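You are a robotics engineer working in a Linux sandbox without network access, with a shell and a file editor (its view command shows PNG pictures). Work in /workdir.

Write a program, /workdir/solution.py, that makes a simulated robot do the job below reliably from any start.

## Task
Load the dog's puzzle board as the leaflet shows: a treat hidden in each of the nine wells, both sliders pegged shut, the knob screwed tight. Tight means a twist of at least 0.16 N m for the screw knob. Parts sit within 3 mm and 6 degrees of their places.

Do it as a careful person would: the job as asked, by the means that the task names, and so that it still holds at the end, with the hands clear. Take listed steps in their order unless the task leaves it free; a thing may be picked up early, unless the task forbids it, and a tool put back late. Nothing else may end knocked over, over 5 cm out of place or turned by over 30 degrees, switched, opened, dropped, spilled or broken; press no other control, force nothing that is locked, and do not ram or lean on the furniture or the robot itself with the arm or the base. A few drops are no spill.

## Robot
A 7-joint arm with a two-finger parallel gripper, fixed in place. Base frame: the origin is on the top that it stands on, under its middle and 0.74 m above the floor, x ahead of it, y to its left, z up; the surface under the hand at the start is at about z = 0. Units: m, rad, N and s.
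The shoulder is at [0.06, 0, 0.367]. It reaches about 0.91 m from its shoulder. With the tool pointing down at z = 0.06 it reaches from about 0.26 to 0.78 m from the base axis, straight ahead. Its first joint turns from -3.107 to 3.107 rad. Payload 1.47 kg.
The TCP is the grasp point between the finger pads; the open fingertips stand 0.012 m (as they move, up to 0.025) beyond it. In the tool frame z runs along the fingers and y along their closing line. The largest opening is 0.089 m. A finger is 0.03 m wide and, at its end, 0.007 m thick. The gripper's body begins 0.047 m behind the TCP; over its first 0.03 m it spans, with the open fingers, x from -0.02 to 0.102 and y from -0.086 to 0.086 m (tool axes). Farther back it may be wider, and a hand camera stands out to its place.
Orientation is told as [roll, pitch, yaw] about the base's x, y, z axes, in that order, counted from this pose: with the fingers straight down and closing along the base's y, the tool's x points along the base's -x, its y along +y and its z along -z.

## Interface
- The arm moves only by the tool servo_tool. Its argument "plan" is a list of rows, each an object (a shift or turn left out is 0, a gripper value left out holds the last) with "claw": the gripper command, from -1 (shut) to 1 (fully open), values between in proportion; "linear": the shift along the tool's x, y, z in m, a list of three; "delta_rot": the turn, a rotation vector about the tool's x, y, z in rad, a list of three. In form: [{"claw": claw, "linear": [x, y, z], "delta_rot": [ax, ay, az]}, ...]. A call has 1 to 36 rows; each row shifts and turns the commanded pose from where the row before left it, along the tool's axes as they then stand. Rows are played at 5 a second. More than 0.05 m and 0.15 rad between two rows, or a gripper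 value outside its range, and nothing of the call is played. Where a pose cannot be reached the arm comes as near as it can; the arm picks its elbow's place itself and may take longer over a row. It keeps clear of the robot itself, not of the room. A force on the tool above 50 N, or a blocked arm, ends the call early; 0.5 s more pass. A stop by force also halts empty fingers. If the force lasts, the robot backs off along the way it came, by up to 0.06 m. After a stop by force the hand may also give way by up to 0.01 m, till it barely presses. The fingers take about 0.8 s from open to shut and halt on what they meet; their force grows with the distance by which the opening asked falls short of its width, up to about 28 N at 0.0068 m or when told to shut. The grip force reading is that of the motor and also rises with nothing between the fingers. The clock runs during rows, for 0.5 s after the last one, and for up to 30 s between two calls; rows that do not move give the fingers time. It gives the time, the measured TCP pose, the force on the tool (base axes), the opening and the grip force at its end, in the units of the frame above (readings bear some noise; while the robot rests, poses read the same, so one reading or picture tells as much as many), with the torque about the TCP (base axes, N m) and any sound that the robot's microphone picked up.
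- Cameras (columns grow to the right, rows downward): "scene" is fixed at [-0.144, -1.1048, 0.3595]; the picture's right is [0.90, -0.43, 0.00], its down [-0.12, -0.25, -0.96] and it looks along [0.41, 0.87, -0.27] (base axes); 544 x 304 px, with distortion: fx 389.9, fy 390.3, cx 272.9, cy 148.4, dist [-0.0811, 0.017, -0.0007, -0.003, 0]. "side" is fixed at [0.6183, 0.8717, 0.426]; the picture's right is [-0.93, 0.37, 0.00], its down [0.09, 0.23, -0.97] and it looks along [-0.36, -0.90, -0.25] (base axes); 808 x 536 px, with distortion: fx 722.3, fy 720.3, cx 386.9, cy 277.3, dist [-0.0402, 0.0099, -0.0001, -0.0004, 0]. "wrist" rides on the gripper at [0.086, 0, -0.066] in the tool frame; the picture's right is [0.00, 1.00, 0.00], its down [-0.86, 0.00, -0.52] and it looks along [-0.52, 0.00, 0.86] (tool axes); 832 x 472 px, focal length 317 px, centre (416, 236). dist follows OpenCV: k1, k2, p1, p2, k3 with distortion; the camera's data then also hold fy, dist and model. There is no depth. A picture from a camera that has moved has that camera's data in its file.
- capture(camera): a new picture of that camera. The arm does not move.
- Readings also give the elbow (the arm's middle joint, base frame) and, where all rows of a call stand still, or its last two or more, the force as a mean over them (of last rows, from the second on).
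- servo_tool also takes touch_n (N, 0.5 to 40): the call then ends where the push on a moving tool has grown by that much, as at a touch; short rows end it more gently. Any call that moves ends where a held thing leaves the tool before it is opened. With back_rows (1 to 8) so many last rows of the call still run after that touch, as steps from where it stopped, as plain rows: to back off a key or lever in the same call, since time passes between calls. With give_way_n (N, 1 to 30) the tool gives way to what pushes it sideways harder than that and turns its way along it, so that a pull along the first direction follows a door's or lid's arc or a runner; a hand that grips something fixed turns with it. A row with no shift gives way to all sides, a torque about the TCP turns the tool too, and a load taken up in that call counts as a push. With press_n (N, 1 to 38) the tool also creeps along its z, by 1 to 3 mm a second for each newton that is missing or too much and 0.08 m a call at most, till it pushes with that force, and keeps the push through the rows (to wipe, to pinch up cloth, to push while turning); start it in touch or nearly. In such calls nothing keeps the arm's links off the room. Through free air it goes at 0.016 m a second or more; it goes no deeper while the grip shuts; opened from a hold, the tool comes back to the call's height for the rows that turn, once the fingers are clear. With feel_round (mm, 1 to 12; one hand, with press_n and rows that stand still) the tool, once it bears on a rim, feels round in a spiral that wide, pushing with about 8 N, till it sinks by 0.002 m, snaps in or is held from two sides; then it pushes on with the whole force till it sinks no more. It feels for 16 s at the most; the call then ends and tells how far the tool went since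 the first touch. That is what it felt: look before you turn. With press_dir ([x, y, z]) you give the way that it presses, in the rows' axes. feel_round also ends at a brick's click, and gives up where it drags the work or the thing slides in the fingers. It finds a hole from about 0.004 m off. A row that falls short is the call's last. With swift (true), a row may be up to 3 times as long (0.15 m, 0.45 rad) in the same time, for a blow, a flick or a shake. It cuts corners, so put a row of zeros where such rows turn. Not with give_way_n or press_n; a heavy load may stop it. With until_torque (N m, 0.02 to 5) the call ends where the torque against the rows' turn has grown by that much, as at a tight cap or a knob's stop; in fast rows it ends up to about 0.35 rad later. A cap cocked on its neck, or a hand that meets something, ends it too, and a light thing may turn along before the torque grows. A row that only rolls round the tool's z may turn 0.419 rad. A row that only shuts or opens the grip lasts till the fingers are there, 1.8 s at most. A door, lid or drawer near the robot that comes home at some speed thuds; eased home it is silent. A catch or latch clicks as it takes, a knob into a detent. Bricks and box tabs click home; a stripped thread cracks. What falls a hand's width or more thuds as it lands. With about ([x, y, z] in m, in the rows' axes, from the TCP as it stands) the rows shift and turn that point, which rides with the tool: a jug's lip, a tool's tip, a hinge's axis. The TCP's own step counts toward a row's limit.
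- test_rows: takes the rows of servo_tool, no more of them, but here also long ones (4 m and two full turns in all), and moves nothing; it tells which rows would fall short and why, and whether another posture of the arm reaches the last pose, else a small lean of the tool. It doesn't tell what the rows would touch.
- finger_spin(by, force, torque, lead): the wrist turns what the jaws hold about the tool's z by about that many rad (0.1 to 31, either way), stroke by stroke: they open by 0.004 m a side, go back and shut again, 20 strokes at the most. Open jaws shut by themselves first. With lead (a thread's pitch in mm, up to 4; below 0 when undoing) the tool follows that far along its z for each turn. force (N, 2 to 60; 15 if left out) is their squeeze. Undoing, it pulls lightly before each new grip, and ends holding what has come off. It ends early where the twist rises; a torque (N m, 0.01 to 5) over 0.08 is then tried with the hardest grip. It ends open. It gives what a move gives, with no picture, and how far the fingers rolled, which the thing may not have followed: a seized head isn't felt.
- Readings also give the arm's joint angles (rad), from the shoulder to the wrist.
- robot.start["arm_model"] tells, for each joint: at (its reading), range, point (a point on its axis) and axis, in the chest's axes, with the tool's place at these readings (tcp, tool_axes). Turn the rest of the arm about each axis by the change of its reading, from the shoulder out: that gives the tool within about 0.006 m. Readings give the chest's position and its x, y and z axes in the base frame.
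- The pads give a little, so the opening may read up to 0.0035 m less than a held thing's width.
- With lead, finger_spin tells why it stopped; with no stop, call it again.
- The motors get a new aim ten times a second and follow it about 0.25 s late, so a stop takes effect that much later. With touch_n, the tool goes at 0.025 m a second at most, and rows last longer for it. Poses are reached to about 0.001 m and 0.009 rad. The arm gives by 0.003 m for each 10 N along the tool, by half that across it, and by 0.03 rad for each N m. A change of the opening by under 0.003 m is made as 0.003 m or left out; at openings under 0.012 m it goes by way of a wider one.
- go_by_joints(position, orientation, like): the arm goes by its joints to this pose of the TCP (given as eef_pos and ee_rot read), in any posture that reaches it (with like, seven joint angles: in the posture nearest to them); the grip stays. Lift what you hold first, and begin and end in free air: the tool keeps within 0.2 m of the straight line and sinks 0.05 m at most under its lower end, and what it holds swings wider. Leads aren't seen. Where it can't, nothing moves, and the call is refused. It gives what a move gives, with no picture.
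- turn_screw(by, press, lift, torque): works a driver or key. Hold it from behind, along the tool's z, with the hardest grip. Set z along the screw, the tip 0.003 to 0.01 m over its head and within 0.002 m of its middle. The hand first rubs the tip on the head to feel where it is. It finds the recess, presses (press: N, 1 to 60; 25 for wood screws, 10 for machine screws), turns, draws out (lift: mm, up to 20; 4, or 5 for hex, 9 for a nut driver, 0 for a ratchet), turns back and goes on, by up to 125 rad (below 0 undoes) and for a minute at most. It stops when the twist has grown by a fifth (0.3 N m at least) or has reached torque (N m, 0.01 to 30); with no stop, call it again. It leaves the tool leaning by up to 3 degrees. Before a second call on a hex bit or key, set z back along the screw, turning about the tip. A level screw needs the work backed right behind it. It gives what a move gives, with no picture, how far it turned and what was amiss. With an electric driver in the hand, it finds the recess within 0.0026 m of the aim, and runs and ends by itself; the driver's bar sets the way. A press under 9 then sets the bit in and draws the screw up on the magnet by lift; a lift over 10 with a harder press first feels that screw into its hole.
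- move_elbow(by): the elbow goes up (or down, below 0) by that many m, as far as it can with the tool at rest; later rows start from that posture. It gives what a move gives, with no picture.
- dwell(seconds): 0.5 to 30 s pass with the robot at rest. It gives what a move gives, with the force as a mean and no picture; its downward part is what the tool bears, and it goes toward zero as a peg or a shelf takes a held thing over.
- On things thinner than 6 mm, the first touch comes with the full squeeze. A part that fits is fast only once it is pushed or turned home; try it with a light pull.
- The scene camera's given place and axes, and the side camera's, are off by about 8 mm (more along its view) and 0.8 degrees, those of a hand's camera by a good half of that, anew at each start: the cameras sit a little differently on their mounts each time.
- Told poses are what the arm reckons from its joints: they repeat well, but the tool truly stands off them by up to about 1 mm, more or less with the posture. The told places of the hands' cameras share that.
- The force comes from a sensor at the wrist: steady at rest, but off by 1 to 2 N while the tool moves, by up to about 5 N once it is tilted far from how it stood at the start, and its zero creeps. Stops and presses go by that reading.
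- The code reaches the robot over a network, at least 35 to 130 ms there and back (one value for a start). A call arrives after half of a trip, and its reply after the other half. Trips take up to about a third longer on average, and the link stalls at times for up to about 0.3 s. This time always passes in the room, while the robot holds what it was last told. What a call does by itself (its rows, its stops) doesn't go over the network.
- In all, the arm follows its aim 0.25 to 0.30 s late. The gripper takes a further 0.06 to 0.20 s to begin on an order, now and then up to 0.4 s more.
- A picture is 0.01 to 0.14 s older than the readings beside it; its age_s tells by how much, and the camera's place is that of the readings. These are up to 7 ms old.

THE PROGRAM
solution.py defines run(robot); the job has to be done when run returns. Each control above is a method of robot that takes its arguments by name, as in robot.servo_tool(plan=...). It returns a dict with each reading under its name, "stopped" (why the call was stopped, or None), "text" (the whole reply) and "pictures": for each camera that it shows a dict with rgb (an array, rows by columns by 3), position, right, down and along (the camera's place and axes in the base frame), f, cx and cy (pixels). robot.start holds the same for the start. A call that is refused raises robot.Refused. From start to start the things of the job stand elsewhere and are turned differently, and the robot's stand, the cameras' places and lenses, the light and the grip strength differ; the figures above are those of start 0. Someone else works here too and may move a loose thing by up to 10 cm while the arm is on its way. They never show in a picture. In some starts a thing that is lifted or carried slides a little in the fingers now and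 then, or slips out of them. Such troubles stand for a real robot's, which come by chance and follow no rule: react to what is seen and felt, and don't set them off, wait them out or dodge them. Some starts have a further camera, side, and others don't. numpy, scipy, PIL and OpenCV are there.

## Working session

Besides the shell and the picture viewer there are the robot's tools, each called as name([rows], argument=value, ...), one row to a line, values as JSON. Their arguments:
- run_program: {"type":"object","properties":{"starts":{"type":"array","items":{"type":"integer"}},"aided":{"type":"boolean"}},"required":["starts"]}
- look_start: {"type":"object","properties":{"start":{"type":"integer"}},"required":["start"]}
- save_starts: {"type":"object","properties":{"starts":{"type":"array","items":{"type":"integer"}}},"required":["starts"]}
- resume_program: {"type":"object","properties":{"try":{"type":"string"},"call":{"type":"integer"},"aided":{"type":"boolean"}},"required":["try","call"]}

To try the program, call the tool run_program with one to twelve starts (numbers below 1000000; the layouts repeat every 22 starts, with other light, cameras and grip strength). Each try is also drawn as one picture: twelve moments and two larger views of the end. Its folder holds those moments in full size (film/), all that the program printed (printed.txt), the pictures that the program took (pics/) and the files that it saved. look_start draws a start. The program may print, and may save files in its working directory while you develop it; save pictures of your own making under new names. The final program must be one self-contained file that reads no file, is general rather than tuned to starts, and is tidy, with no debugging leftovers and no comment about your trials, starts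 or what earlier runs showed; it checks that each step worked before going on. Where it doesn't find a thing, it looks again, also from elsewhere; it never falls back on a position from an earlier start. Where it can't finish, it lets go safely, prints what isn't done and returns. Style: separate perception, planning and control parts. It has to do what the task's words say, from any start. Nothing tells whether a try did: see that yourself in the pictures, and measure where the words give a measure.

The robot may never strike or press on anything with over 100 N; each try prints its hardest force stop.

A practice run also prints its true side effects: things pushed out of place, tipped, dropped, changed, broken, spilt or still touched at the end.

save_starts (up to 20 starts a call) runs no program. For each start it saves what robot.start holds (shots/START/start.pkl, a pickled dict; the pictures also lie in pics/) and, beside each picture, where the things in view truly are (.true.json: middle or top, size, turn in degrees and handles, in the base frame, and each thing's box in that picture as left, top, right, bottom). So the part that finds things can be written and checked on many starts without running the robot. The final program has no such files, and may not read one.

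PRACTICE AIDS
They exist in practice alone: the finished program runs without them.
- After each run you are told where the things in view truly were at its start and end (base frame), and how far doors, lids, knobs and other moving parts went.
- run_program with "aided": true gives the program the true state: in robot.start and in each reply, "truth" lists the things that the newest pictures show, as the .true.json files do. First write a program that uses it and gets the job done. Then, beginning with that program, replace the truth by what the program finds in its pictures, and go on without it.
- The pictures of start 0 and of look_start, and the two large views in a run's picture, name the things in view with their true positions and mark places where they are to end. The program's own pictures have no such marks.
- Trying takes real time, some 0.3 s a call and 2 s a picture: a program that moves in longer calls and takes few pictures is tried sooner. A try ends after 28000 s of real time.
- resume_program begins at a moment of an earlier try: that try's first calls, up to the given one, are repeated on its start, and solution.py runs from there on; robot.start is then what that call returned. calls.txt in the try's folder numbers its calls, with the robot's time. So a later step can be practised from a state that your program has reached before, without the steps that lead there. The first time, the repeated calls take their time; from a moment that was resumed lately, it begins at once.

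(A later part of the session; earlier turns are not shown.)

```bash
cd /workdir && cat src/i_job.py
```

```text
# =============================================================================
# Control: moving and looking with the scene in mind
# =============================================================================

HIGH = 0.40


@dataclass(eq=False)
class Load:
    """The part in the hand, its pose in the tool's frame, the jaws' opening on it and the failures with it."""
    kind: Kind
    held: np.ndarray
    opening: float
    misses: int = 0


class Mover:
    """Gets the hand about without touching anything, and keeps the scene up to date."""

    def __init__(self, robot):
        self.arm = Arm(robot)
        self.scene = Scene()
        self.load = self.lost = None
        self.vain_searches = 0

    def balls(self, opening=None):
        balls = [hand_balls(self.arm.opening)] + ([] if opening is None else [hand_balls(opening)])
        return np.vstack(balls + ([load_balls(self.load.kind, self.load.held)] if self.load else []))

    def room_at(self, poses):
        return clearances(np.array(poses), self.balls(), self.scene.obstacles()).min()

    def travel(self, goal, opening=None):
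        """Goes to a pose by a clear way. Tells whether there was one."""
        arm = self.arm
        self.ease_posture()
        ways = itertools.islice(routes(arm.tool, goal, self.balls(opening), self.scene.obstacles()), 0, 16, 2)
        way = next(filter(arm.can_follow, ways), None)
        for leg in legs(way) if way else ():
            arrived = arm.follow(leg, opening)
            self.check_load()
            if not arrived:
                raise Setback(f"the arm stopped on its way ({arm.stopped})")
            self.ease_posture()
        return way is not None

    def ease_posture(self):
        if self.room_at([self.arm.tool]) > 0.006:
            self.arm.centre_elbow()
            self.check_load()

    def check_load(self):
        if self.load and (self.arm.opening < self.load.opening - 0.006 or "left the tool" in (self.arm.stopped or "")):
            kind, self.load = self.load.kind, None
            self.lose(kind, apply(self.arm.tool, (0, 0, 0.02)))
            raise Setback(f"the {kind.name} slipped out of the fingers")

    def lose(self, kind, place):
        """Notes a part that lies in an unknown way about there, to be looked for before anything else."""
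        self.scene.last_seen[kind] = place * (1, 1, 0)
        self.lost = kind

    def stand_off(self):
        """Goes high up, and there takes the arm's easiest posture."""
        arm = self.arm
        radius, azimuth = polar(arm.tool[:3, 3])
        goals = [hand_pose(from_polar(np.clip(radius, 0.36, 0.42), azimuth + more, 0.34), azimuth + more, 0.2)
                 for more in (0, 0.3, -0.3, 0.6, -0.6)]
        goals = [goal for goal in goals if self.room_at([goal]) > 0.08]
        goal = next(filter(self.travel, goals), None)
        if goal is None and goals:
            goal = goals[0]
            rise = straight(arm.tool, raised(arm.tool, max(0.0, 0.3 - arm.tool[2, 3])))
            if self.room_at(rise) > 0:
                arm.follow(rise, touch_n=8)
        if goal is not None and self.room_at(straight(arm.tool, goal)) > 0.06:
            arm.change_posture(goal)
            self.check_load()

    def observe(self):
        """Takes a picture and learns from it. Gives the picture and the board as that has it."""
        view = self.arm.look()
        self.check_load()
        if not view.calibrated:
            return view, find_board(view, self.scene.board)
        hidden = np.zeros(view.shape, bool)
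        if self.load:
            held = fit_held(view, self.load.kind, self.load.held)
            self.load.held = self.load.held if held is None else held
            hidden = view.silhouette(self.load.kind.at(view.tool @ self.load.held), 6)
        board = self.scene.track_board(view, hidden)
        self.scene.notice(view, hidden)
        return view, board

    def look_at(self, target, distance, swivelled=None, lean=None):
        """Observes a place, if that can be done, with the hand about so swivelled and leaning."""
        def wish(pose):
            turning = 0.3 * abs(swivel(pose) - swivel(self.arm.tool)) if swivelled is None else 3 * abs(swivel(pose) - swivelled)
            return turning + (0 if lean is None else 6 * abs(hand_angles(pose)[1] - lean))

        opening = None if self.load else FULL_OPENING
        for pose in viewpoints(np.asarray(target, float), distance, self.balls(opening), self.scene.obstacles(), wish)[:4]:
            if self.travel(pose, opening):
                return self.observe()
        return None, None

    def search_board(self):
        """Looks down from high up, first at the start and then from farther along the table."""
        arm = self.arm
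        radius, azimuth = polar(arm.tool[:3, 3])
        radius = np.clip(radius, 0.40, 0.48)
        arm.line(raised(arm.tool, max(0.0, HIGH - arm.tool[2, 3])), opening=FULL_OPENING)
        arm.change_posture(hand_pose(from_polar(radius, azimuth, HIGH), azimuth, 0.3))
        views, left = [], [azimuth + 0.4 * k for k in (1, -1, 2, -2, 3, -3, 4, -4)]
        while True:
            views.append(arm.look())
            board = find_board(views[-1])
            if board is not None:
                return levelled(board), views
            table = find_table(views)[0]
            inward = [a for a in left if abs(a) < 2.4 and polygon_distance(from_polar(radius, a, 0)[None, :2], table) < -0.12]
            if not inward:
                raise Setback("the board isn't in sight")
            left.remove(inward[0])
            self.travel(hand_pose(from_polar(radius, inward[0], HIGH), inward[0], 0.3))

    def overview(self):
        """High views of the board and of the table beyond both its ends."""
        spots = [apply(self.scene.board, (x, 0.06, 0)) for x in (-0.27, 0.02, 0.33)]
        spots.sort(key=lambda spot: polar(spot)[1])
        if norm(spots[0] - self.arm.tool[:3, 3]) > norm(spots[-1] - self.arm.tool[:3, 3]):
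            spots.reverse()
        views = []
        for radius, azimuth in map(polar, spots):
            lean = float(np.interp(radius, (0.25, 0.55), (0.2, 0.5)))
            if self.travel(hand_pose(from_polar(np.clip(radius + 0.06, 0.40, 0.60), azimuth, HIGH), azimuth, lean)):
                views.append(self.arm.look())
        return views

    def survey(self):
        """Finds the board, the room's fixtures, the camera's calibration and the loose parts."""
        arm, scene = self.arm, self.scene
        scene.board, first = self.search_board()
        scene.map_room(first)
        seen = [(view, find_board(view, scene.board)) for view in self.overview()]
        scene.board = next((levelled(board) for _, board in seen[::-1] if board is not None), scene.board)
        scene.map_room(first + [view for view, _ in seen])
        for swivelled, distance in ((-1.7, 0.23), (0.0, 0.20), (1.7, 0.23)):
            seen.append(self.look_at(apply(scene.board, (0, 0.03, BOARD_TOP)), distance, swivelled, 0.0))
        sightings = [(view, board) for view, board in seen if board is not None]
        if len(sightings) < 4:
            raise Setback("the board wasn't seen from enough sides")
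        calibration, board, errors = calibrate(sightings)
        print('calibrated', calibration.mount[:3, 3] * 1e3, calibration.gains, errors * 1e3)  #DBG
        if errors.max() > 0.0035:
            raise Setback("the board didn't stay in one place")
        arm.calibration, scene.board = calibration, board
        for view in first:
            view.correct(calibration)
        for view in (view for view, _ in seen if view is not None):
            view.correct(calibration)
            scene.notice(view, view.fingers)
        print('loose', [len(scene.parts(k)) for k in KINDS])  #DBG

    def refind_board(self):
        """Looks for a board that isn't where it was, from higher up and from several sides."""
        for distance, swivelled in ((0.3, None), (0.38, 0.0), (0.38, 1.2), (0.38, -1.2)):
            if self.look_at(self.scene.board[:3, 3], distance, swivelled)[1] is not None:
                return
        raise Setback("the board isn't in sight")

    def search(self, kind):
        """Looks for one more part of a kind: first where one went missing, then all over the table."""
        scene = self.scene
        origin, known, tried = scene.last_seen.get(kind, scene.board[:3, 3]), list(scene.loose), []
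        spots = sorted((p for p in scene.table_points(0.2, 0.0) if 0.15 < polar(p)[0] < 0.9), key=lambda p: norm(p - origin))
        for spot, swivelled in [(origin, None), (origin, 1.2), (origin, -1.2)] + [(spot, None) for spot in spots]:
            view, board = self.look_at(spot, 0.28, swivelled)
            if view is None:
                continue
            for seat in [seat for seat in SEATS if seat.kind is kind and kind is not KNOB and seat not in scene.filled]:
                if board is not None and scene.shows_filled(view, board, seat):
                    scene.filled.append(seat)
                    return
            known = [thing for thing in scene.loose if thing in known or thing.kind is not kind]
            places = [thing.pose[:3, 3] for thing in scene.parts(kind) if thing not in known]
            places += sorted((place for _, place in scene.unexplained(view, kind, scene.loose)), key=lambda p: norm(p - origin))
            for place in places:
                if all(norm(place - other) > 0.025 for other in tried):
                    tried.append(place)
                    if self.examine(kind, place, known):
                        return
            if any(thing not in known for thing in scene.parts(kind)):
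                return
        self.vain_searches += 1
        raise Setback(f"no {kind.name} is in sight")

    def examine(self, kind, place, known):
        """Looks at a place from several sides to learn how the part there lies. Tells whether one does."""
        scene, sights, masks = self.scene, [], []
        start = np.copysign(1.4, swivel(self.arm.tool))
        for distance, swivelled in itertools.product((0.19, 0.26), (start, 0.0, -start)):
            view, _ = self.look_at(place, distance, swivelled, -0.1)
            found = [] if view is None else [p for p in scene.unexplained(view, kind, known) if norm(p[1] - place) < 0.04]
            if found:
                masks.append(min(found, key=lambda patch: norm(patch[1] - place))[0])
                sights.append((view, (scene.explained(view, known) | other_colours(view, kind)) & ~masks[-1]))
            elif view is not None and not masks and distance > 0.2:
                return False
            if len(sights) == 3:
                break
        if len(sights) < 2 or np.ptp([view.eye for view, _ in sights], axis=0).max() < 0.05:
            return False
        pose = fit_stray(kind, sights, masks, [TABLE, CarvedBoard(scene.board)])
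        if pose is None:
            return False
        scene.loose = [t for t in scene.loose if t in known or gap(t.pose, pose) > 0.04]
        stands = tilt_of(pose) == 0 and pose[2, 3] < 0.002 + TRAY_FLOOR * (kind is TREAT)
        scene.loose.append(Thing(kind, pose, sights[-1][0], stray=not stands))
        return True

    def confirm(self, seat):
        """Tells whether a seat is seen to hold its part, looking from other sides too if need be."""
        for swivelled in (None, 0.0, 1.3, -1.3):
            place = apply(self.scene.board, (seat.x, seat.y, BOARD_TOP))
            view, board = self.observe() if swivelled is None else self.look_at(place, 0.2, swivelled)
            if board is not None and self.scene.shows_filled(view, board, seat):
                return True
        return False


# =============================================================================
# Control: taking and putting
# =============================================================================

TWIST = 0.22  # N m: a margin over the 0.16 that counts as tight
STROKES = 60  # at most; 24 whole ones take the knob down its thread


class Handler(Mover):
    def take(self, grips):
        """Takes a thing by the first of these grips that the arm gets to. Tells whether there was one."""
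        for grip in grips[:6]:
            if self.travel(grip.tool(HOVER), grip.width + JAW_PLAY):
                self.sight(grip.thing)
                if not grip.has_room(self.scene.obstacles(grip.thing, carved=True)):
                    raise Setback(f"something is in the way at the {grip.thing.kind.name}")
                self.close_on(grip)
                return True
        return False

    def sight(self, thing):
        """Measures the thing under the hand anew."""
        expected, name = thing.pose, thing.kind.name
        view, _ = self.observe()
        if thing.seen_in is not view:
            for swivelled in (0.8, -0.8):
                view, _ = self.look_at(expected[:3, 3], 0.2, swivelled)
                if thing.seen_in is view or thing not in self.scene.loose:
                    break
            thing.misses += 1
            if thing in self.scene.loose and thing.seen_in is not view:
                self.scene.forget(thing)
            raise Setback(f"the {name} wasn't seen where it had been")
        print('  take', thing.pose[:3, 3], 'off', round(gap(expected, thing.pose) * 1e3, 1), round(np.degrees(norm(rotvec(inverse(expected) @ thing.pose)))), 'swivel/lean', round(swivel(view.tool), 2), round(hand_angles(view.tool)[1], 2), self.arm.reply['joint angles'])  #DBG
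        if gap(expected, thing.pose) > 0.006 or norm(rotvec(inverse(expected) @ thing.pose)) > 0.2:
            raise Setback(f"the {name} lies otherwise than it seemed")

    def close_on(self, grip):
        arm, thing, kind = self.arm, grip.thing, grip.thing.kind

        def back_off(reason):
            thing.misses += 1
            arm.jaws(grip.width + JAW_PLAY)
            arm.line(shift(*(grip.back * HOVER)) @ arm.tool, 0.02)
            raise Setback(reason)

        arm.line(grip.tool(kind.height - kind.tips + 0.008), 0.02)
        arm.line(grip.tool(), 0.003, touch_n=6)
        if (arm.tool - grip.tool())[:3, 3] @ grip.back > 0.003:
            back_off(f"the fingers met something at the {kind.name}")
        arm.jaws(0.0)
        offset = (inverse(arm.tool) @ grip.tool())[:3, 3]
        print('  gripped', arm.opening, arm.reply['grip_force'], offset * 1e3)  #DBG
        if not -0.0055 < arm.opening - grip.width < 0.002:
            back_off(f"the jaws didn't close on the {kind.name}")
        self.scene.loose.remove(thing)
        self.load = Load(kind, shift(offset[0], 0, offset[2]) @ inverse(squared(kind, grip.pose)), arm.opening)
        if thing.stray and not self.work_loose(grip):
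            self.load = None
            self.scene.loose.append(Thing(kind, thing.pose, misses=thing.misses + 1, stray=True))
            back_off(f"the {kind.name} doesn't come free")
        arm.line(shift(*(grip.back * HOVER)) @ arm.tool, 0.02)
        self.check_load()

    def work_loose(self, grip):
        """Eases a gripped stray up, a slider in a channel first clear of the rails. Tells whether it came."""
        arm, board = self.arm, self.scene.board
        x, y, z = apply(inverse(board), grip.thing.pose[:3, 3])
        for seat in SEATS:
            if seat.slide and seat.kind is grip.thing.kind and abs(x - seat.x) < 0.004 and 0.02 < z < CHANNEL_FLOOR + 0.003:
                arm.line(shift(*(board[:3, 1] * (seat.y + seat.slide - y) + 0.0006 * UP)) @ arm.tool, 0.004, touch_n=12)
        start = arm.tool
        if arm.line(shift(*(grip.back * 0.012)) @ start, 0.003, touch_n=8):
            return True
        arm.line(start, 0.003, touch_n=8)
        return False

    def let_go(self, back=UP):
        arm = self.arm
        opening, self.load = self.load.opening + 0.010, None
        arm.jaws(opening)
        arm.line(shift(*(unit(back + 0.3 * UP) * (HOVER + 0.005))) @ arm.tool, 0.02)

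    def set_down(self):
        """Sets the load down on a free spot of the table, as upright as the grip allows."""
        arm, scene, load = self.arm, self.scene, self.load
        tool, points = standing_pose(load.kind, load.held), scene.bare_points(0.075)
        places = resting_places(points, tool, arm.tool, self.balls(), scene.obstacles()) if len(points) else []
        place = next((place for place in places[:6] if self.travel(raised(place, 0.03))), None)
        if place is None:
            raise Setback(f"no way to set the {load.kind.name} down")
        self.observe()
        arm.line(raised(place, 0.012), 0.02)
        arm.line(raised(place, -0.008), 0.002, touch_n=3)
        self.check_load()
        pose = arm.tool @ load.held
        print('  set down', pose[:3, 3], round(np.degrees(tilt_of(pose))), 'lean', hand_angles(arm.tool)[1], (arm.tool - place)[2, 3] * 1e3)  #DBG
        self.let_go(-arm.tool[:3, 2])
        if tilt_of(pose) < 0.1:
            scene.loose.append(Thing(load.kind, levelled(pose)))
        else:
            self.lose(load.kind, pose[:3, 3])

    def aim_at(self, seat, load):
        """Hovers over the seat and measures the board and the load. Gives the part's pose over the seat, at z = 0."""
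        scene, board, refound = self.scene, self.scene.board, False
        height = shift(z=max(seat.rim, RAIL_TOP) + 0.014)
        for _ in range(5):
            yaw = best_turn(seat, board, load.held, load.opening, scene.obstacles())
            if yaw is None or not self.travel(board @ seat.entry(0) @ turn(z=yaw) @ height @ inverse(load.held)):
                raise Setback(f"no way to the place of the {seat.name}")
            view, board = self.observe()
            if board is None and not refound:
                self.refind_board()
                board, refound = scene.board, True
                continue
            board = scene.board if board is None else board
            print('  aim', board[:3, 3], round(np.degrees(yaw_of(board)), 2), 'swivel', round(swivel(view.tool), 2), self.arm.reply['joint angles'])  #DBG
            entry = board @ seat.entry(0) @ turn(z=yaw)
            error = inverse(entry @ height) @ view.tool @ load.held
            if norm(error[:3, 3]) < 0.007 and norm(rotvec(error)) < 0.06:
                return board, entry
        raise Setback(f"the {seat.name} won't come over its place")

    def put(self, seat):
        """Brings the load into its seat and lets go of it there."""
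        arm, load = self.arm, self.load
        board, entry = self.aim_at(seat, load)
        if seat.kind is TREAT:
            grip = inverse(board @ seat.entry(0)) @ entry @ inverse(load.held)
            goal = entry @ shift(z=release_height(seat, board, grip, load.opening)) @ inverse(load.held)
            arm.settle(raised(goal, 0.006))
            arm.line(goal, 0.003, touch_n=4)
            self.check_load()
            print('  down', (arm.tool - goal)[:3, 3] * 1e3, bool(arm.stopped))  #DBG
            if arm.tool[2, 3] > goal[2, 3] + 0.003:
                self.withdraw("the treat met the rim of its well")
        else:
            self.insert(seat, entry)
        if seat.slide:
            self.slide_shut(seat, board)
        if seat.kind is KNOB:
            self.start_thread()
        self.let_go()

    def withdraw(self, reason):
        self.arm.line(raised(self.arm.tool, 0.035), 0.004, touch_n=15)
        self.check_load()
        raise Setback(reason)

    def insert(self, seat, entry):
        """Lowers the load to the bottom of its seat; where it meets the rim, tries again a little to the side."""
        arm, grip = self.arm, inverse(self.load.held)
        bottom = seat.floor + (THREAD_LENGTH if seat.kind is KNOB else 0.0)
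        for probe in probes(seat):
            over, goal = (entry @ probe @ shift(z=z) @ grip for z in (seat.rim + 0.003, bottom))
            arm.settle(over)
            if self.push_home(goal, seat.rim - bottom):
                return
            if not arm.line(raised(arm.tool, over[2, 3] - arm.tool[2, 3]), 0.002, touch_n=12):
                break
        self.withdraw(f"the {seat.name} didn't go in")

    def push_home(self, goal, depth):
        """Goes down to the goal, so far under a rim. A part that is past the rim and rubs is pushed on harder."""
        arm, aim = self.arm, goal
        for step, force in ((0.002, 6), (0.001, 9), (0.001, 11), (0.001, 11), (0.001, 11)):
            arm.line(raised(aim, -0.001), step, touch_n=force)
            self.check_load()
            print('  down', (arm.tool - goal)[:3, 3] * 1e3, bool(arm.stopped), arm.force)  #DBG
            left = arm.tool[2, 3] - goal[2, 3]
            if left < 0.0016 or force > 6 and left > depth - 0.003:
                break
            aim = raised(arm.tool, -left)
        return left < 0.0016

    def slide_shut(self, seat, board):
        """Runs a slider along its channel, just off the floor, to its place under the rails."""
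        arm, along = self.arm, board[:3, 1]
        start = arm.tool
        for lift in (0.0006, 0.0006, 0.0, 0.001, 0.0006, 0.0):
            left = (board @ seat.home() - arm.tool @ self.load.held)[:3, 3] @ along
            print('  slide', round(left * 1e3, 1), arm.force)  #DBG
            if abs(left) < 0.0013:
                return
            begin = raised(arm.tool, start[2, 3] + lift - arm.tool[2, 3])
            arm.follow(straight(begin, shift(*(along * left)) @ begin, 0.004), touch_n=10)
            self.check_load()
        arm.line(start, 0.004)
        self.withdraw("the slider didn't run shut")

    def start_thread(self):
        """Turns the knob under a light press until a light pull shows that its thread has caught."""
        arm = self.arm
        first = arm.tool
        for press in (0.0007, 0.0012, 0.0017):
            arm.twist(stroke(first, press), TWIST)
            self.check_load()
            seated = arm.tool
            arm.line(raised(seated, 0.004), 0.0005, touch_n=4)
            print('  thread', (seated - first)[:3, 3] * 1e3, (arm.tool - seated)[:3, 3] * 1e3, arm.stopped and arm.stopped[:70])  #DBG
            if arm.stopped and arm.tool[2, 3] < seated[2, 3] + 0.0025:
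                arm.follow([seated])
                return
            arm.line(raised(first, 0.002), 0.002)
            arm.line(first, 0.001, touch_n=5)
        self.withdraw("the knob's thread didn't catch")

    def screw_down(self):
        """Turns the knob stroke by stroke until it bears the twist. Tells whether it does; None if it isn't there."""
        arm, width = self.arm, KNOB.widths[0]
        grip = raised(grip_pose(KNOB, 0.0) @ shift(z=-tip_reach(width)), 0.001)
        _, entry = self.aim_at(KNOB_SEAT, Load(KNOB, inverse(grip), width))
        start = entry @ shift(z=KNOB_SEAT.floor) @ grip
        arm.jaws(width + JAW_PLAY)
        arm.line(raised(start, 0.018), 0.01)
        tight = None
        if arm.line(start, 0.003, touch_n=6):
            tight = self.make_strokes(start, width)
        arm.line(raised(arm.tool, HOVER), 0.02)
        return tight

    def make_strokes(self, start, width):
        """The knob is tight once it has stopped one stroke and, in a new grip, a slow turn right at its beginning."""
        arm, resisted = self.arm, False
        for _ in range(STROKES):
            arm.line(start)
            arm.centre_elbow()
            arm.settle(start)
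            arm.jaws(0.0)
            if abs(arm.opening - width) > 0.004:
                arm.jaws(width + JAW_PLAY)
                return None
            gripped = arm.tool
            poses = [gripped @ turn(z=0.01 * k) for k in range(1, 16)] if resisted else stroke(gripped, 0.0003)
            again, resisted = resisted, arm.twist(poses, TWIST)
            print('  stroke', (gripped - start)[:3, 3] * 1e3, (arm.tool - start)[:3, 3] * 1e3, round(rotvec(inverse(gripped) @ arm.tool)[2], 3), arm.force, arm.reply['wrist_torque'], arm.reply['joint angles'], arm.stopped and arm.stopped[:50])  #DBG
            arm.jaws(width + JAW_PLAY)
            if resisted and again:
                return True
        return False


# =============================================================================
# The job
# =============================================================================

ATTEMPTS = 16  # for each step
VAIN_SEARCHES = 3  # of the whole table, in all


class Job(Handler):
    def __init__(self, robot):
        super().__init__(robot)
        self.tight = False
        self.misplaced = None  # after the last look: the locked parts that aren't in their places

    def grips(self, kind, plan):
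        """The grips that plan finds on the loose things of a kind; things and grips that have failed come later."""
        found = []
        for thing in self.scene.parts(kind):
            grips = plan(thing)
            first = thing.misses % max(len(grips), 1)
            found += (grips[first:] + grips[:first])[:4]
        return sorted(found, key=lambda g: g.cost + 2 * g.thing.misses + 3 * (g.thing.sightings < 2) - 10 * g.thing.stray)

    def fetch(self, seat):
        """Takes a part for a seat. One that can't go there in one grip is set down on the table instead."""
        scene, kind = self.scene, seat.kind
        strays = [thing for thing in scene.parts(kind) if thing.stray]

        def direct(thing):
            usable = tilt_of(thing.pose) < 0.1 and (thing.stray or not strays)
            return grips_for(thing, seat, scene.board, scene.obstacles(thing)) if usable else []

        def by_table(thing):
            return regrips_for(thing, scene.obstacles(thing, carved=True)) if thing.stray or not strays else []

        if not self.take(self.grips(kind, direct)):
            if not self.take(self.grips(kind, by_table)):
                self.stand_off()
                raise Setback(f"no way to a {kind.name}")
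            self.set_down()

    def fill(self, seat):
        """One attempt to fill a seat, or a step toward that."""
        scene = self.scene
        if self.load and (self.load.misses > 1 or self.load.kind is not seat.kind):
            self.set_down()
        if self.lost or not (self.load or scene.parts(seat.kind)):
            kind, self.lost = self.lost or seat.kind, None
            return self.search(kind)
        if not self.load:
            self.fetch(seat)
        if not self.load:
            return
        self.load.misses += 1
        self.put(seat)
        scene.filled.append(seat)
        if seat is not KNOB_SEAT:
            self.check(seat)

    def tighten(self):
        tight = self.screw_down()
        if tight is None:
            self.strike_off(KNOB_SEAT)
        if not tight:
            raise Setback("the knob didn't get tight")
        self.check(KNOB_SEAT)
        self.tight = True

    def check(self, seat):
        if not self.confirm(seat):
            self.strike_off(seat)
            raise Setback(f"the {seat.name} isn't in its place")

    def strike_off(self, seat):
        self.scene.filled.remove(seat)
        self.lose(seat.kind, apply(self.scene.board, (seat.x, seat.y, 0)))

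    def inspect(self):
        """Looks the loaded board over. A cover or a peg that isn't in its place is struck off, to be put in anew."""
        scene = self.scene
        doubtful = [seat for seat in scene.filled if seat.kind is not TREAT]
        for swivelled in (0.0, 1.5):
            if doubtful:
                view, board = self.look_at(scene.board[:3, 3] + BOARD_TOP * UP, 0.24, swivelled)
                doubtful = [seat for seat in doubtful if board is None or not scene.shows_filled(view, board, seat)]
        for seat in doubtful:
            if seat.kind in (CUP, BLOCK, PEG):
                self.check(seat)
        self.misplaced = [seat for seat in doubtful if seat.kind not in (CUP, BLOCK, PEG) and not self.confirm(seat)]

    def next_step(self):
        """The next step in the leaflet's order, as a method and its arguments."""
        if self.arm.calibration is None:
            return (self.survey,)
        for seat in SEATS:
            if seat not in self.scene.filled:
                return self.fill, seat
            if seat is KNOB_SEAT and not self.tight:
                return (self.tighten,)
        return (self.inspect,)

    def attempt(self, action, *arguments):
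        try:
            action(*arguments)
        except (Setback, self.arm.robot.Refused) as setback:
            print(f"Setback: {setback}.")

    def work(self):
        attempts = Counter()
        while self.misplaced is None:
            step = self.next_step()
            attempts[step] += 1
            if attempts[step] > ATTEMPTS or self.vain_searches > VAIN_SEARCHES:
                return
            print(step[0].__name__, *[(s.name, s.x) for s in step[1:]])  #DBG
            self.attempt(*step)
            self.attempt(self.ease_posture)
            if self.arm.contorted():
                self.attempt(self.stand_off)

    def clear_off(self):
        """Lets go of what is held and takes the hand away."""
        for _ in range(3):
            if self.load:
                self.attempt(self.set_down)
        self.attempt(self.stand_off)

    def undone(self):
        names = [seat.name for seat in SEATS if seat not in self.scene.filled or seat in (self.misplaced or ())]
        return names + ["tightening the knob"] * (not self.tight) + ["the last look"] * (self.misplaced is None)


def run(robot):
    job = Job(robot)
    job.work()
    job.clear_off()
    print(f"Not done: {', '.join(job.undone())}." if job.undone() else "Done: the board is loaded.")
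```

```bash
cd /workdir && cat src/a_math.py src/b_models.py src/c_view.py
```

```text
"""Loads the dog's treat puzzle in the order that its leaflet shows.

Parts of this file: geometry, models, perception, planning, control, the job.
Poses are 4 x 4 matrices in the base frame; units are m, rad and N.
"""
import itertools
from collections import Counter
from dataclasses import dataclass, replace

import cv2
import numpy as np
from scipy.ndimage import map_coordinates
from scipy.spatial.transform import Rotation


class Setback(Exception):
    """A step went wrong in a way that another attempt may mend."""


# =============================================================================
# Geometry
# =============================================================================

UP = np.array([0.0, 0.0, 1.0])
HEADINGS = np.arange(24) * np.pi / 12


def shift(x=0.0, y=0.0, z=0.0):
    pose = np.eye(4)
    pose[:3, 3] = x, y, z
    return pose


def turn(x=0.0, y=0.0, z=0.0):
    pose = np.eye(4)
    pose[:3, :3] = cv2.Rodrigues(np.array([x, y, z], float))[0]
    return pose


def flat_pose(x, y, z, yaw):
    return shift(x, y, z) @ turn(z=yaw)


def motion(x):
    """A pose from three shifts and a rotation vector."""
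    return shift(*x[:3]) @ turn(*x[3:])


def inverse(pose):
    out = np.eye(4)
    out[:3, :3] = pose[:3, :3].T
    out[:3, 3] = -pose[:3, :3].T @ pose[:3, 3]
    return out


def apply(pose, points):
    return np.asarray(points) @ pose[:3, :3].T + pose[:3, 3]


def rotvec(pose):
    return Rotation.from_matrix(pose[:3, :3]).as_rotvec()


def yaw_of(pose):
    return float(np.arctan2(pose[1, 0], pose[0, 0]))


def levelled(pose, z=0.0):
    return flat_pose(pose[0, 3], pose[1, 3], z, yaw_of(pose))


def tilt_of(pose):
    """The angle between the pose's z axis and straight up."""
    return float(np.arccos(np.clip(pose[2, 2], -1, 1)))


def wrap(angle, period=2 * np.pi):
    return (angle + period / 2) % period - period / 2


def norm(vector):
    return float(np.linalg.norm(vector))


def unit(vectors):
    return vectors / (np.linalg.norm(vectors, axis=-1, keepdims=True) + 1e-9)


def gap(a, b):
    """The level distance between two poses."""
    return norm(a[:2, 3] - b[:2, 3])


def ring(radius, z, count=36):
    angles = np.arange(count) * 2 * np.pi / count
    return np.c_[radius * np.cos(angles), radius * np.sin(angles), np.full(count, z)]


def lathe(*profile):
    """The corners of a convex turned body, from (radius, z) pairs."""
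    return np.vstack([ring(radius, z) for radius, z in profile])


def cuboid(xs, ys, zs):
    return np.array(list(itertools.product(xs, ys, zs)), float)


def bevelled_box(half_x, half_y, height, bevel):
    """The corners of a box that stands on z = 0 and has its edges broken."""
    cuts = bevel * (1 - np.eye(3))
    return np.vstack([cuboid((cx - half_x, half_x - cx), (cy - half_y, half_y - cy), (cz, height - cz))
                      for cx, cy, cz in cuts])


def box_distance(points, low, high):
    """Signed distance from points to a box with its edges along the axes."""
    out = np.maximum(np.asarray(low) - points, points - np.asarray(high))
    return np.linalg.norm(np.maximum(out, 0), axis=-1) + np.minimum(out.max(axis=-1), 0)


def robust_fit(residuals, start, scale, spread, rounds=4):
    """Gauss-Newton with Cauchy weights; spread is each unknown's prior deviation from zero."""
    x, spread = np.array(start, float), np.asarray(spread, float)
    for _ in range(rounds):
        r = residuals(x)
        jac = np.stack([(residuals(x + 1e-5 * e) - r) / 1e-5 for e in np.eye(len(x))], axis=1)
        weight = 1 / (1 + (r / scale) ** 2)
        normal = jac.T @ (jac * weight[:, None]) + np.diag(spread ** -2)
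        x -= np.linalg.solve(normal, jac.T @ (weight * r) + x / spread ** 2)
    return x


# =============================================================================
# Models: the robot's hand, the board and the parts
# =============================================================================

WORK_AREA = ((-0.35, 1.0), (-0.95, 0.95))
CAMERA_MOUNT = shift(0.0863, 0, -0.0665) @ turn(y=-0.5433) @ turn(z=np.pi / 2)
FULL_OPENING = 0.0889


def tip_reach(opening):
    """How far the fingertips stand beyond the TCP: the fingers swing on 55 mm links."""
    return float(np.sqrt(0.055 ** 2 - (0.0355 - (FULL_OPENING - opening) / 2) ** 2) - 0.030)


def finger_hulls(opening):
    """The fingers as the camera sees them, as convex bodies in the tool frame."""
    inner, tip, hulls = opening / 2, tip_reach(opening), []
    for s in (-1, 1):
        def slab(half_x, near, far, front, back):
            return cuboid((-half_x, half_x), (s * (inner + near), s * (inner + far)), (tip - front, tip - back))

        hulls += [slab(0.015, 0, 0.007, 0.0005, 0.045), slab(0.015, 0.005, 0.0105, 0.014, 0.055),
                  np.vstack([slab(0.02, 0.004, 0.018, 0.034, 0.065),
                             cuboid((-0.015, 0.015), (s * 0.02, s * (inner + 0.046)), (tip - 0.075,))])]
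    return hulls


BOARD_HALF = (0.160, 0.105)
BOARD_TOP = 0.037
WOOD_COLOUR = np.array([1.22, 1.0, 0.735])
MIDDLE_WELLS = ((-0.036, -0.004), (0.036, -0.004))
CUP_SEATS = ((-0.064, 0.066), (0.0, 0.066), (0.064, 0.066))
POCKETS = ((-0.045, -0.068), (0.045, -0.068))
CHANNELS = (-0.126, 0.126)
CHANNEL_ENDS = (-0.0569, 0.0529)
CHANNEL_FLOOR, POCKET_FLOOR, CUP_FLOOR = 0.027, 0.029, 0.026
RAIL_TOP = 0.0398
POST = (0.0, -0.004)
POST_TOP = 0.062
THREAD_LENGTH, THREAD_PITCH = 0.0075, 0.00125
WELL_RADIUS = 0.0143

LEAFLET_HALF_WIDTH, LEAFLET_LENGTH, LEAFLET_LEAN = 0.210, 0.302, 0.52


@dataclass
class Prism:
    """An obstacle: a box along its pose's z axis, its upright edges rounded by corner."""
    pose: np.ndarray
    half_x: float
    half_y: float
    bottom: float
    top: float
    corner: float = 0.0

    def distance(self, points):
        local = (points - self.pose[:3, 3]) @ self.pose[:3, :3]
        dx = np.abs(local[..., 0]) - self.half_x + self.corner
        dy = np.abs(local[..., 1]) - self.half_y + self.corner
        side = np.hypot(np.maximum(dx, 0), np.maximum(dy, 0)) + np.minimum(np.maximum(dx, dy), 0) - self.corner
        dz = np.maximum(self.bottom - local[..., 2], local[..., 2] - self.top)
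        return np.hypot(np.maximum(side, 0), np.maximum(dz, 0)) + np.minimum(np.maximum(side, dz), 0)

    def at(self, pose):
        return Prism(pose @ self.pose, self.half_x, self.half_y, self.bottom, self.top, self.corner)

    def corners(self):
        if self.corner:
            return apply(self.pose, lathe((self.half_x, self.bottom), (self.half_x, self.top)))
        return apply(self.pose, cuboid((-self.half_x, self.half_x), (-self.half_y, self.half_y), (self.bottom, self.top)))


def cylinder(radius, bottom, top, x=0.0, y=0.0):
    return Prism(shift(x, y), radius, radius, bottom, top, radius)


SHOULDER = np.array([0.06, 0.0, 0.367])
TABLE = Prism(np.eye(4), 3.0, 3.0, -1.0, 0.0)
ROBOT_PLATE = Prism(shift(-0.02, 0.045), 0.155, 0.176, 0.066, 0.099)
ROBOT_FOOT = cylinder(0.12, 0.0, 0.07)
ROBOT_COLUMN = cylinder(0.065, 0.10, 0.30, *SHOULDER[:2])
BOARD_SLAB = Prism(np.eye(4), *BOARD_HALF, 0.0, BOARD_TOP)
RAILS = [Prism(shift(x + side * 0.022, 0.032), 0.006, 0.026, BOARD_TOP, RAIL_TOP) for x in CHANNELS for side in (-1, 1)]
BOARD_BODY = [BOARD_SLAB, cylinder(0.004, BOARD_TOP, POST_TOP, *POST)] + RAILS
LEAFLET_BODY = Prism(turn(x=-LEAFLET_LEAN) @ shift(y=0.04), LEAFLET_HALF_WIDTH + 0.008, 0.046, -0.01, LEAFLET_LENGTH + 0.008)


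@dataclass(eq=False)
class Kind:
    """A sort of part. Its frame has the origin under its middle as it stands upright."""
    name: str
    hulls: list
    bodies: list
    period: float  # the turn about z after which it looks the same; 0 for a round part
    widths: tuple  # what the jaws close on: one value if that is round, else along y and along x
    tips: float  # the height of the fingertips in a grip
    lowest_tip: float  # no corner of a leaning finger may go lower
    pinches: tuple  # where else it may be held, as (along the jaws' width, height)
    steady: float  # the tilt from which it surely drops back upright
    bore: float = 0.0

    @property
    def corners(self):
        return np.vstack(self.hulls)

    @property
    def height(self):
        return self.corners[:, 2].max()

    def at(self, pose):
        return [apply(pose, hull) for hull in self.hulls]


def upright_box(half_x, half_y, height):
    return Prism(np.eye(4), half_x, half_y, 0.0, height)


TREAT = Kind("treat", [bevelled_box(0.008, 0.008, 0.016, 0.0017)], [upright_box(0.008, 0.008, 0.016)],
             np.pi / 2, (0.016, 0.016), 0.0085, 0.002, ((0, 0.009), (0, 0.012), (0, 0.0135)), 0.3)
SLIDER = Kind("slider", [bevelled_box(0.0205, 0.0205, 0.0085, 0.0009), lathe((0.008, 0.0085), (0.008, 0.030), (0.007, 0.031))],
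              [upright_box(0.0205, 0.0205, 0.0085), cylinder(0.008, 0.0, 0.031)], np.pi / 2, (0.016,), 0.016, 0.0155,
              ((0, 0.021), (0, 0.026)), 0.7)
PEG = Kind("peg", [lathe((0.0068, 0.0), (0.0079, 0.0011), (0.0079, 0.049), (0.007, 0.050))],
           [cylinder(0.0079, 0.0, 0.050)], 0.0, (0.0158,), 0.036, 0.035, ((0, 0.025), (0, 0.034), (0, 0.043)), 0.03)
BAR = Kind("bar", [bevelled_box(0.055, 0.018, 0.012, 0.0012)], [upright_box(0.055, 0.018, 0.012)],
           np.pi, (0.036, None), 0.004, 0.0025, tuple((x, 0.007) for x in (0, -0.03, 0.03, -0.047, 0.047)), 0.5, 0.0047)
KNOB = Kind("knob", [lathe((0.0147, 0.0055), (0.0147, 0.0153)), lathe((0.008, 0.0), (0.008, 0.0055))],
            [cylinder(0.0147, 0.0, 0.0153)], 0.0, (0.0294,), 0.0055, 0.003, ((0, 0.0105),), 0.25)
BLOCK = Kind("block", [bevelled_box(0.0305, 0.0175, 0.026, 0.0012)], [upright_box(0.0305, 0.0175, 0.026)],
             np.pi, (0.035, 0.061), 0.012, 0.0105, ((0, 0.006), (0, 0.013), (0, 0.020)), 0.5)
CUP = Kind("cup", [lathe((0.020, 0.0), (0.0219, 0.0019), (0.0219, 0.024), (0.019, 0.028)),
                   lathe((0.008, 0.028), (0.008, 0.048))],
           [cylinder(0.0219, 0.0, 0.028), cylinder(0.008, 0.0, 0.048)], 0.0, (0.016,), 0.032, 0.030,
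           ((0, 0.039), (0, 0.044)), 0.55)
KINDS = (CUP, BLOCK, BAR, SLIDER, PEG, KNOB, TREAT)
TRAY_FLOOR = 0.004


@dataclass(eq=False)
class Thing:
    """A loose part, with the view that last showed it and the number of failed attempts to take it."""
    kind: Kind
    pose: np.ndarray
    seen_in: object = None
    misses: int = 0
    stray: bool = False  # it doesn't simply stand on the table, so one view can't place it
    sightings: int = 1


@dataclass(eq=False)
class Seat:
    """A part's place, in the board's frame. It goes in at the height rim and comes to rest at floor."""
    name: str
    kind: Kind
    x: float
    y: float
    rim: float
    floor: float
    keyed: bool = False  # the part has to be turned as the board is
    slide: float = 0.0  # how far along y from its place the part goes in

    def home(self):
        return shift(self.x, self.y, self.floor)

    def entry(self, z):
        return shift(self.x, self.y + self.slide, z)

    def turns(self):
        """The indices into HEADINGS by which the part may be turned in its place."""
        return range(0, len(HEADINGS), int(round(self.kind.period / HEADINGS[1])) if self.keyed else 1)


SEATS = (
    [Seat("treat under a slider", TREAT, x, 0.030, CHANNEL_FLOOR, 0.008) for x in CHANNELS]
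    + [Seat("treat under the bar", TREAT, x, y, BOARD_TOP, 0.018) for x, y in MIDDLE_WELLS]
    + [Seat("treat under a block", TREAT, x, y, POCKET_FLOOR, 0.010) for x, y in POCKETS]
    + [Seat("treat under a cup", TREAT, x, y, CUP_FLOOR, 0.021) for x, y in CUP_SEATS]
    + [Seat("slider", SLIDER, x, 0.0305, BOARD_TOP, CHANNEL_FLOOR, True, -0.056) for x in CHANNELS]
    + [Seat("peg", PEG, x, -0.003, CHANNEL_FLOOR, 0.011) for x in CHANNELS]
    + [Seat("bar", BAR, *POST, POST_TOP, BOARD_TOP, True), Seat("knob", KNOB, *POST, POST_TOP, 0.049)]
    + [Seat("block", BLOCK, x, y, BOARD_TOP, POCKET_FLOOR, True) for x, y in POCKETS]
    + [Seat("cup", CUP, x, y, BOARD_TOP, CUP_FLOOR) for x, y in CUP_SEATS])
KNOB_SEAT = next(seat for seat in SEATS if seat.kind is KNOB)

RECESSES = ([cylinder(WELL_RADIUS, seat.floor, 1, seat.x, seat.y) for seat in SEATS if seat.kind is TREAT]
            + [cylinder(0.0223, CUP_FLOOR, 1, x, y) for x, y in CUP_SEATS]
            + [Prism(shift(x, y), 0.0309, 0.0179, POCKET_FLOOR, 1) for x, y in POCKETS]
            + [Prism(shift(x, np.mean(CHANNEL_ENDS)), 0.0209, np.ptp(CHANNEL_ENDS) / 2, CHANNEL_FLOOR, 1) for x in CHANNELS])


@dataclass
class CarvedBoard:
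    """The board's slab as an obstacle, with its recesses left free."""
    pose: np.ndarray
    top: float = BOARD_TOP

    def distance(self, points):
        local = apply(inverse(self.pose), points)
        return np.max([BOARD_SLAB.distance(local)] + [-recess.distance(local) for recess in RECESSES], axis=0)


# =============================================================================
# Perception: pictures
# =============================================================================

@dataclass
class Calibration:
    """How the hand's camera truly sits, from its told pose, and the gains that undo its colour cast."""
    mount: np.ndarray
    gains: np.ndarray


class View:
    """A picture of the hand's camera, with the poses of the camera and the tool."""

    def __init__(self, picture, opening, calibration=None):
        self.rgb = np.ascontiguousarray(picture["rgb"])
        self.told = np.eye(4)
        axes = np.c_[picture["right"], picture["down"], picture["along"]]
        self.told[:3, :3] = Rotation.from_matrix(axes).as_matrix()
        self.told[:3, 3] = picture["position"]
        self.focal = np.array([picture["f"], picture.get("fy", picture["f"])], float)
        self.centre = np.array([picture["cx"], picture["cy"]], float) - 0.5
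        self.shape = self.rgb.shape[:2]
        self.opening = opening
        self.tool = self.told @ inverse(CAMERA_MOUNT)
        self.correct(calibration)

    def correct(self, calibration):
        """Takes the camera's calibration into account, if that is known."""
        self.calibrated = calibration is not None
        self.pose = self.told @ calibration.mount if self.calibrated else self.told
        balanced = self.rgb * calibration.gains if self.calibrated else self.rgb
        self.smooth = cv2.GaussianBlur(balanced.astype(np.float32), (0, 0), 0.7)
        self.hue, self.sat, self.val = cv2.split(cv2.cvtColor(self.smooth, cv2.COLOR_RGB2HSV))
        self.fingers = self.silhouette([apply(self.tool, hull) for hull in finger_hulls(self.opening)],
                                       3 if self.calibrated else 14)
        self.masks = {}

    @property
    def eye(self):
        return self.pose[:3, 3]

    def project(self, points, pose=None):
        """Pixels of points; those behind the camera land far outside the picture."""
        pose = self.pose if pose is None else pose
        local = (points - pose[:3, 3]) @ pose[:3, :3]
        flat = local[..., :2] / np.maximum(local[..., 2:], 2e-3)
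        return flat * self.focal + self.centre

    def on_plane(self, pixels, z):
        """Where the rays through pixels of the hand's camera meet a level plane."""
        flat = (np.asarray(pixels, float) - self.centre) / self.focal
        rays = np.concatenate([flat, np.ones_like(flat[..., :1])], -1) @ self.pose[:3, :3].T
        return self.eye + rays * ((z - self.eye[2]) / np.minimum(rays[..., 2:], -0.02))

    def inside(self, pixels, margin=1):
        return ((pixels >= margin) & (pixels <= np.array(self.shape[::-1]) - 1 - margin)).all(-1)

    def lookup(self, image, pixels):
        index = np.clip(np.rint(pixels), 0, np.array(self.shape[::-1]) - 1).astype(int)
        return image[index[..., 1], index[..., 0]]

    def silhouette(self, hulls, grow=0):
        """The pixels that these convex bodies cover."""
        mask = np.zeros(self.shape, np.uint8)
        for corners in hulls:
            corners = self.front_part(corners)
            if len(corners):
                fill_hull(mask, self.project(corners))
        return grown(mask, grow)

    def front_part(self, corners):
        """The corners of what is left of a convex body once it is cut off just before the lens."""
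        depths = (corners - self.eye) @ self.pose[:3, 2] - 0.02
        front = depths > 0
        shares = depths[front, None] / (depths[front, None] - depths[~front])
        cuts = corners[front, None] + (corners[~front] - corners[front, None]) * shares[..., None]
        return np.vstack([corners[front], cuts.reshape(-1, 3)])

    def stencil(self, hulls):
        """A silhouette cut to its own box, with the pixel of that box's first corner."""
        pixels = [np.clip(self.project(corners), -300, 1200) for corners in hulls]
        low, high = np.floor(np.vstack(pixels).min(0)).astype(int), np.ceil(np.vstack(pixels).max(0)).astype(int)
        mask = np.zeros((high - low + 1)[::-1], np.uint8)
        for corners in pixels:
            fill_hull(mask, corners - low)
        return mask, low

    def tinted(self, hues, saturations, least_value=35):
        hue = wrap(self.hue - 100, 360) + 100
        return ((hue > hues[0]) & (hue < hues[1]) & (self.sat > saturations[0]) & (self.sat <= saturations[1])
                & (self.val > least_value))

    def outline(self, hulls, step=2.5):
        """Points on the outline of a union of convex bodies, with their outward normals in the picture."""
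        polygons, found = [], []
        for corners in hulls:
            pixels = self.project(corners)
            order = cv2.convexHull(pixels.astype(np.float32), returnPoints=False)[:, 0]
            polygons.append((corners[order], pixels[order]))
        for corners, pixels in polygons:
            sides = np.roll(pixels, -1, 0) - pixels
            lengths = np.linalg.norm(sides, axis=1) + 1e-9
            ends = np.cumsum(lengths)
            along = np.arange(step / 2, ends[-1], max(step, ends[-1] / 400))
            side = np.searchsorted(ends, along)
            share = 1 - (ends[side] - along) / lengths[side]
            points = corners[side] + (np.roll(corners, -1, 0) - corners)[side] * share[:, None]
            normals = np.c_[sides[:, 1], -sides[:, 0]][side] / lengths[side, None]
            keep = np.ones(len(points), bool)
            for _, other in polygons:
                if other is not pixels:
                    keep &= polygon_distance(self.project(points), other) > 2
            found.append((points[keep], normals[keep]))
        return np.vstack([f[0] for f in found]), np.vstack([f[1] for f in found])

    def profiles(self, image, pixels, normals, offsets):
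        at = pixels[:, None] + normals[:, None] * offsets[None, :, None]
        return map_coordinates(image, [at[..., 1], at[..., 0]], order=1, mode="nearest")


def fill_hull(mask, pixels):
    corners = np.rint(np.clip(pixels, -2e4, 2e4) * 16).astype(np.int32)
    cv2.fillConvexPoly(mask, cv2.convexHull(corners), 1, shift=4)


def grown(mask, by):
    """A mask widened by so many pixels, or narrowed where that is below zero."""
    change = cv2.dilate if by >= 0 else cv2.erode
    return change(mask.astype(np.uint8), np.ones((2 * abs(by) + 1,) * 2, np.uint8)) > 0


def crop(image, low, size):
    """The box of an image that begins at the pixel low, with zeros beyond the image's border."""
    move = np.array([[1.0, 0.0, -low[0]], [0.0, 1.0, -low[1]]])
    return cv2.warpAffine(image, move, (int(size[0]), int(size[1])), flags=cv2.INTER_NEAREST)


def polygon_distance(pixels, polygon):
    """About how far pixels lie outside a convex polygon (below zero: inside)."""
    sides = np.roll(polygon, -1, 0) - polygon
    normals = np.c_[sides[:, 1], -sides[:, 0]] / (np.linalg.norm(sides, axis=1)[:, None] + 1e-9)
    return (pixels @ normals.T - (polygon * normals).sum(1)).max(1)


def peak(strength, offsets, allowed=None):
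    """For each row, the offset of its highest local maximum and the strength there."""
    left, mid, right = strength[:, :-2], strength[:, 1:-1], strength[:, 2:]
    height = np.where((mid >= left) & (mid > right), mid, 0)
    if allowed is not None:
        height = height * allowed[:, 1:-1]
    rows, best = np.arange(len(mid)), height.argmax(1)
    a, b, c = left[rows, best], mid[rows, best], right[rows, best]
    fraction = np.clip(0.5 * (a - c) / np.minimum(a - 2 * b + c, -1e-6), -0.5, 0.5)
    return offsets[best + 1] + fraction * (offsets[1] - offsets[0]), height[rows, best]


@dataclass
class Edges:
    """Model points, the edges found for them in a view, and how many were looked for."""
    view: View
    points: np.ndarray
    pixels: np.ndarray
    normals: np.ndarray
    sought: int

    def residuals(self, pose, camera=None):
        return ((self.view.project(apply(pose, self.points), camera) - self.pixels) * self.normals).sum(1)

    def support(self, pose, within=1.0):
        return int((np.abs(self.residuals(pose)) < within).sum())
```

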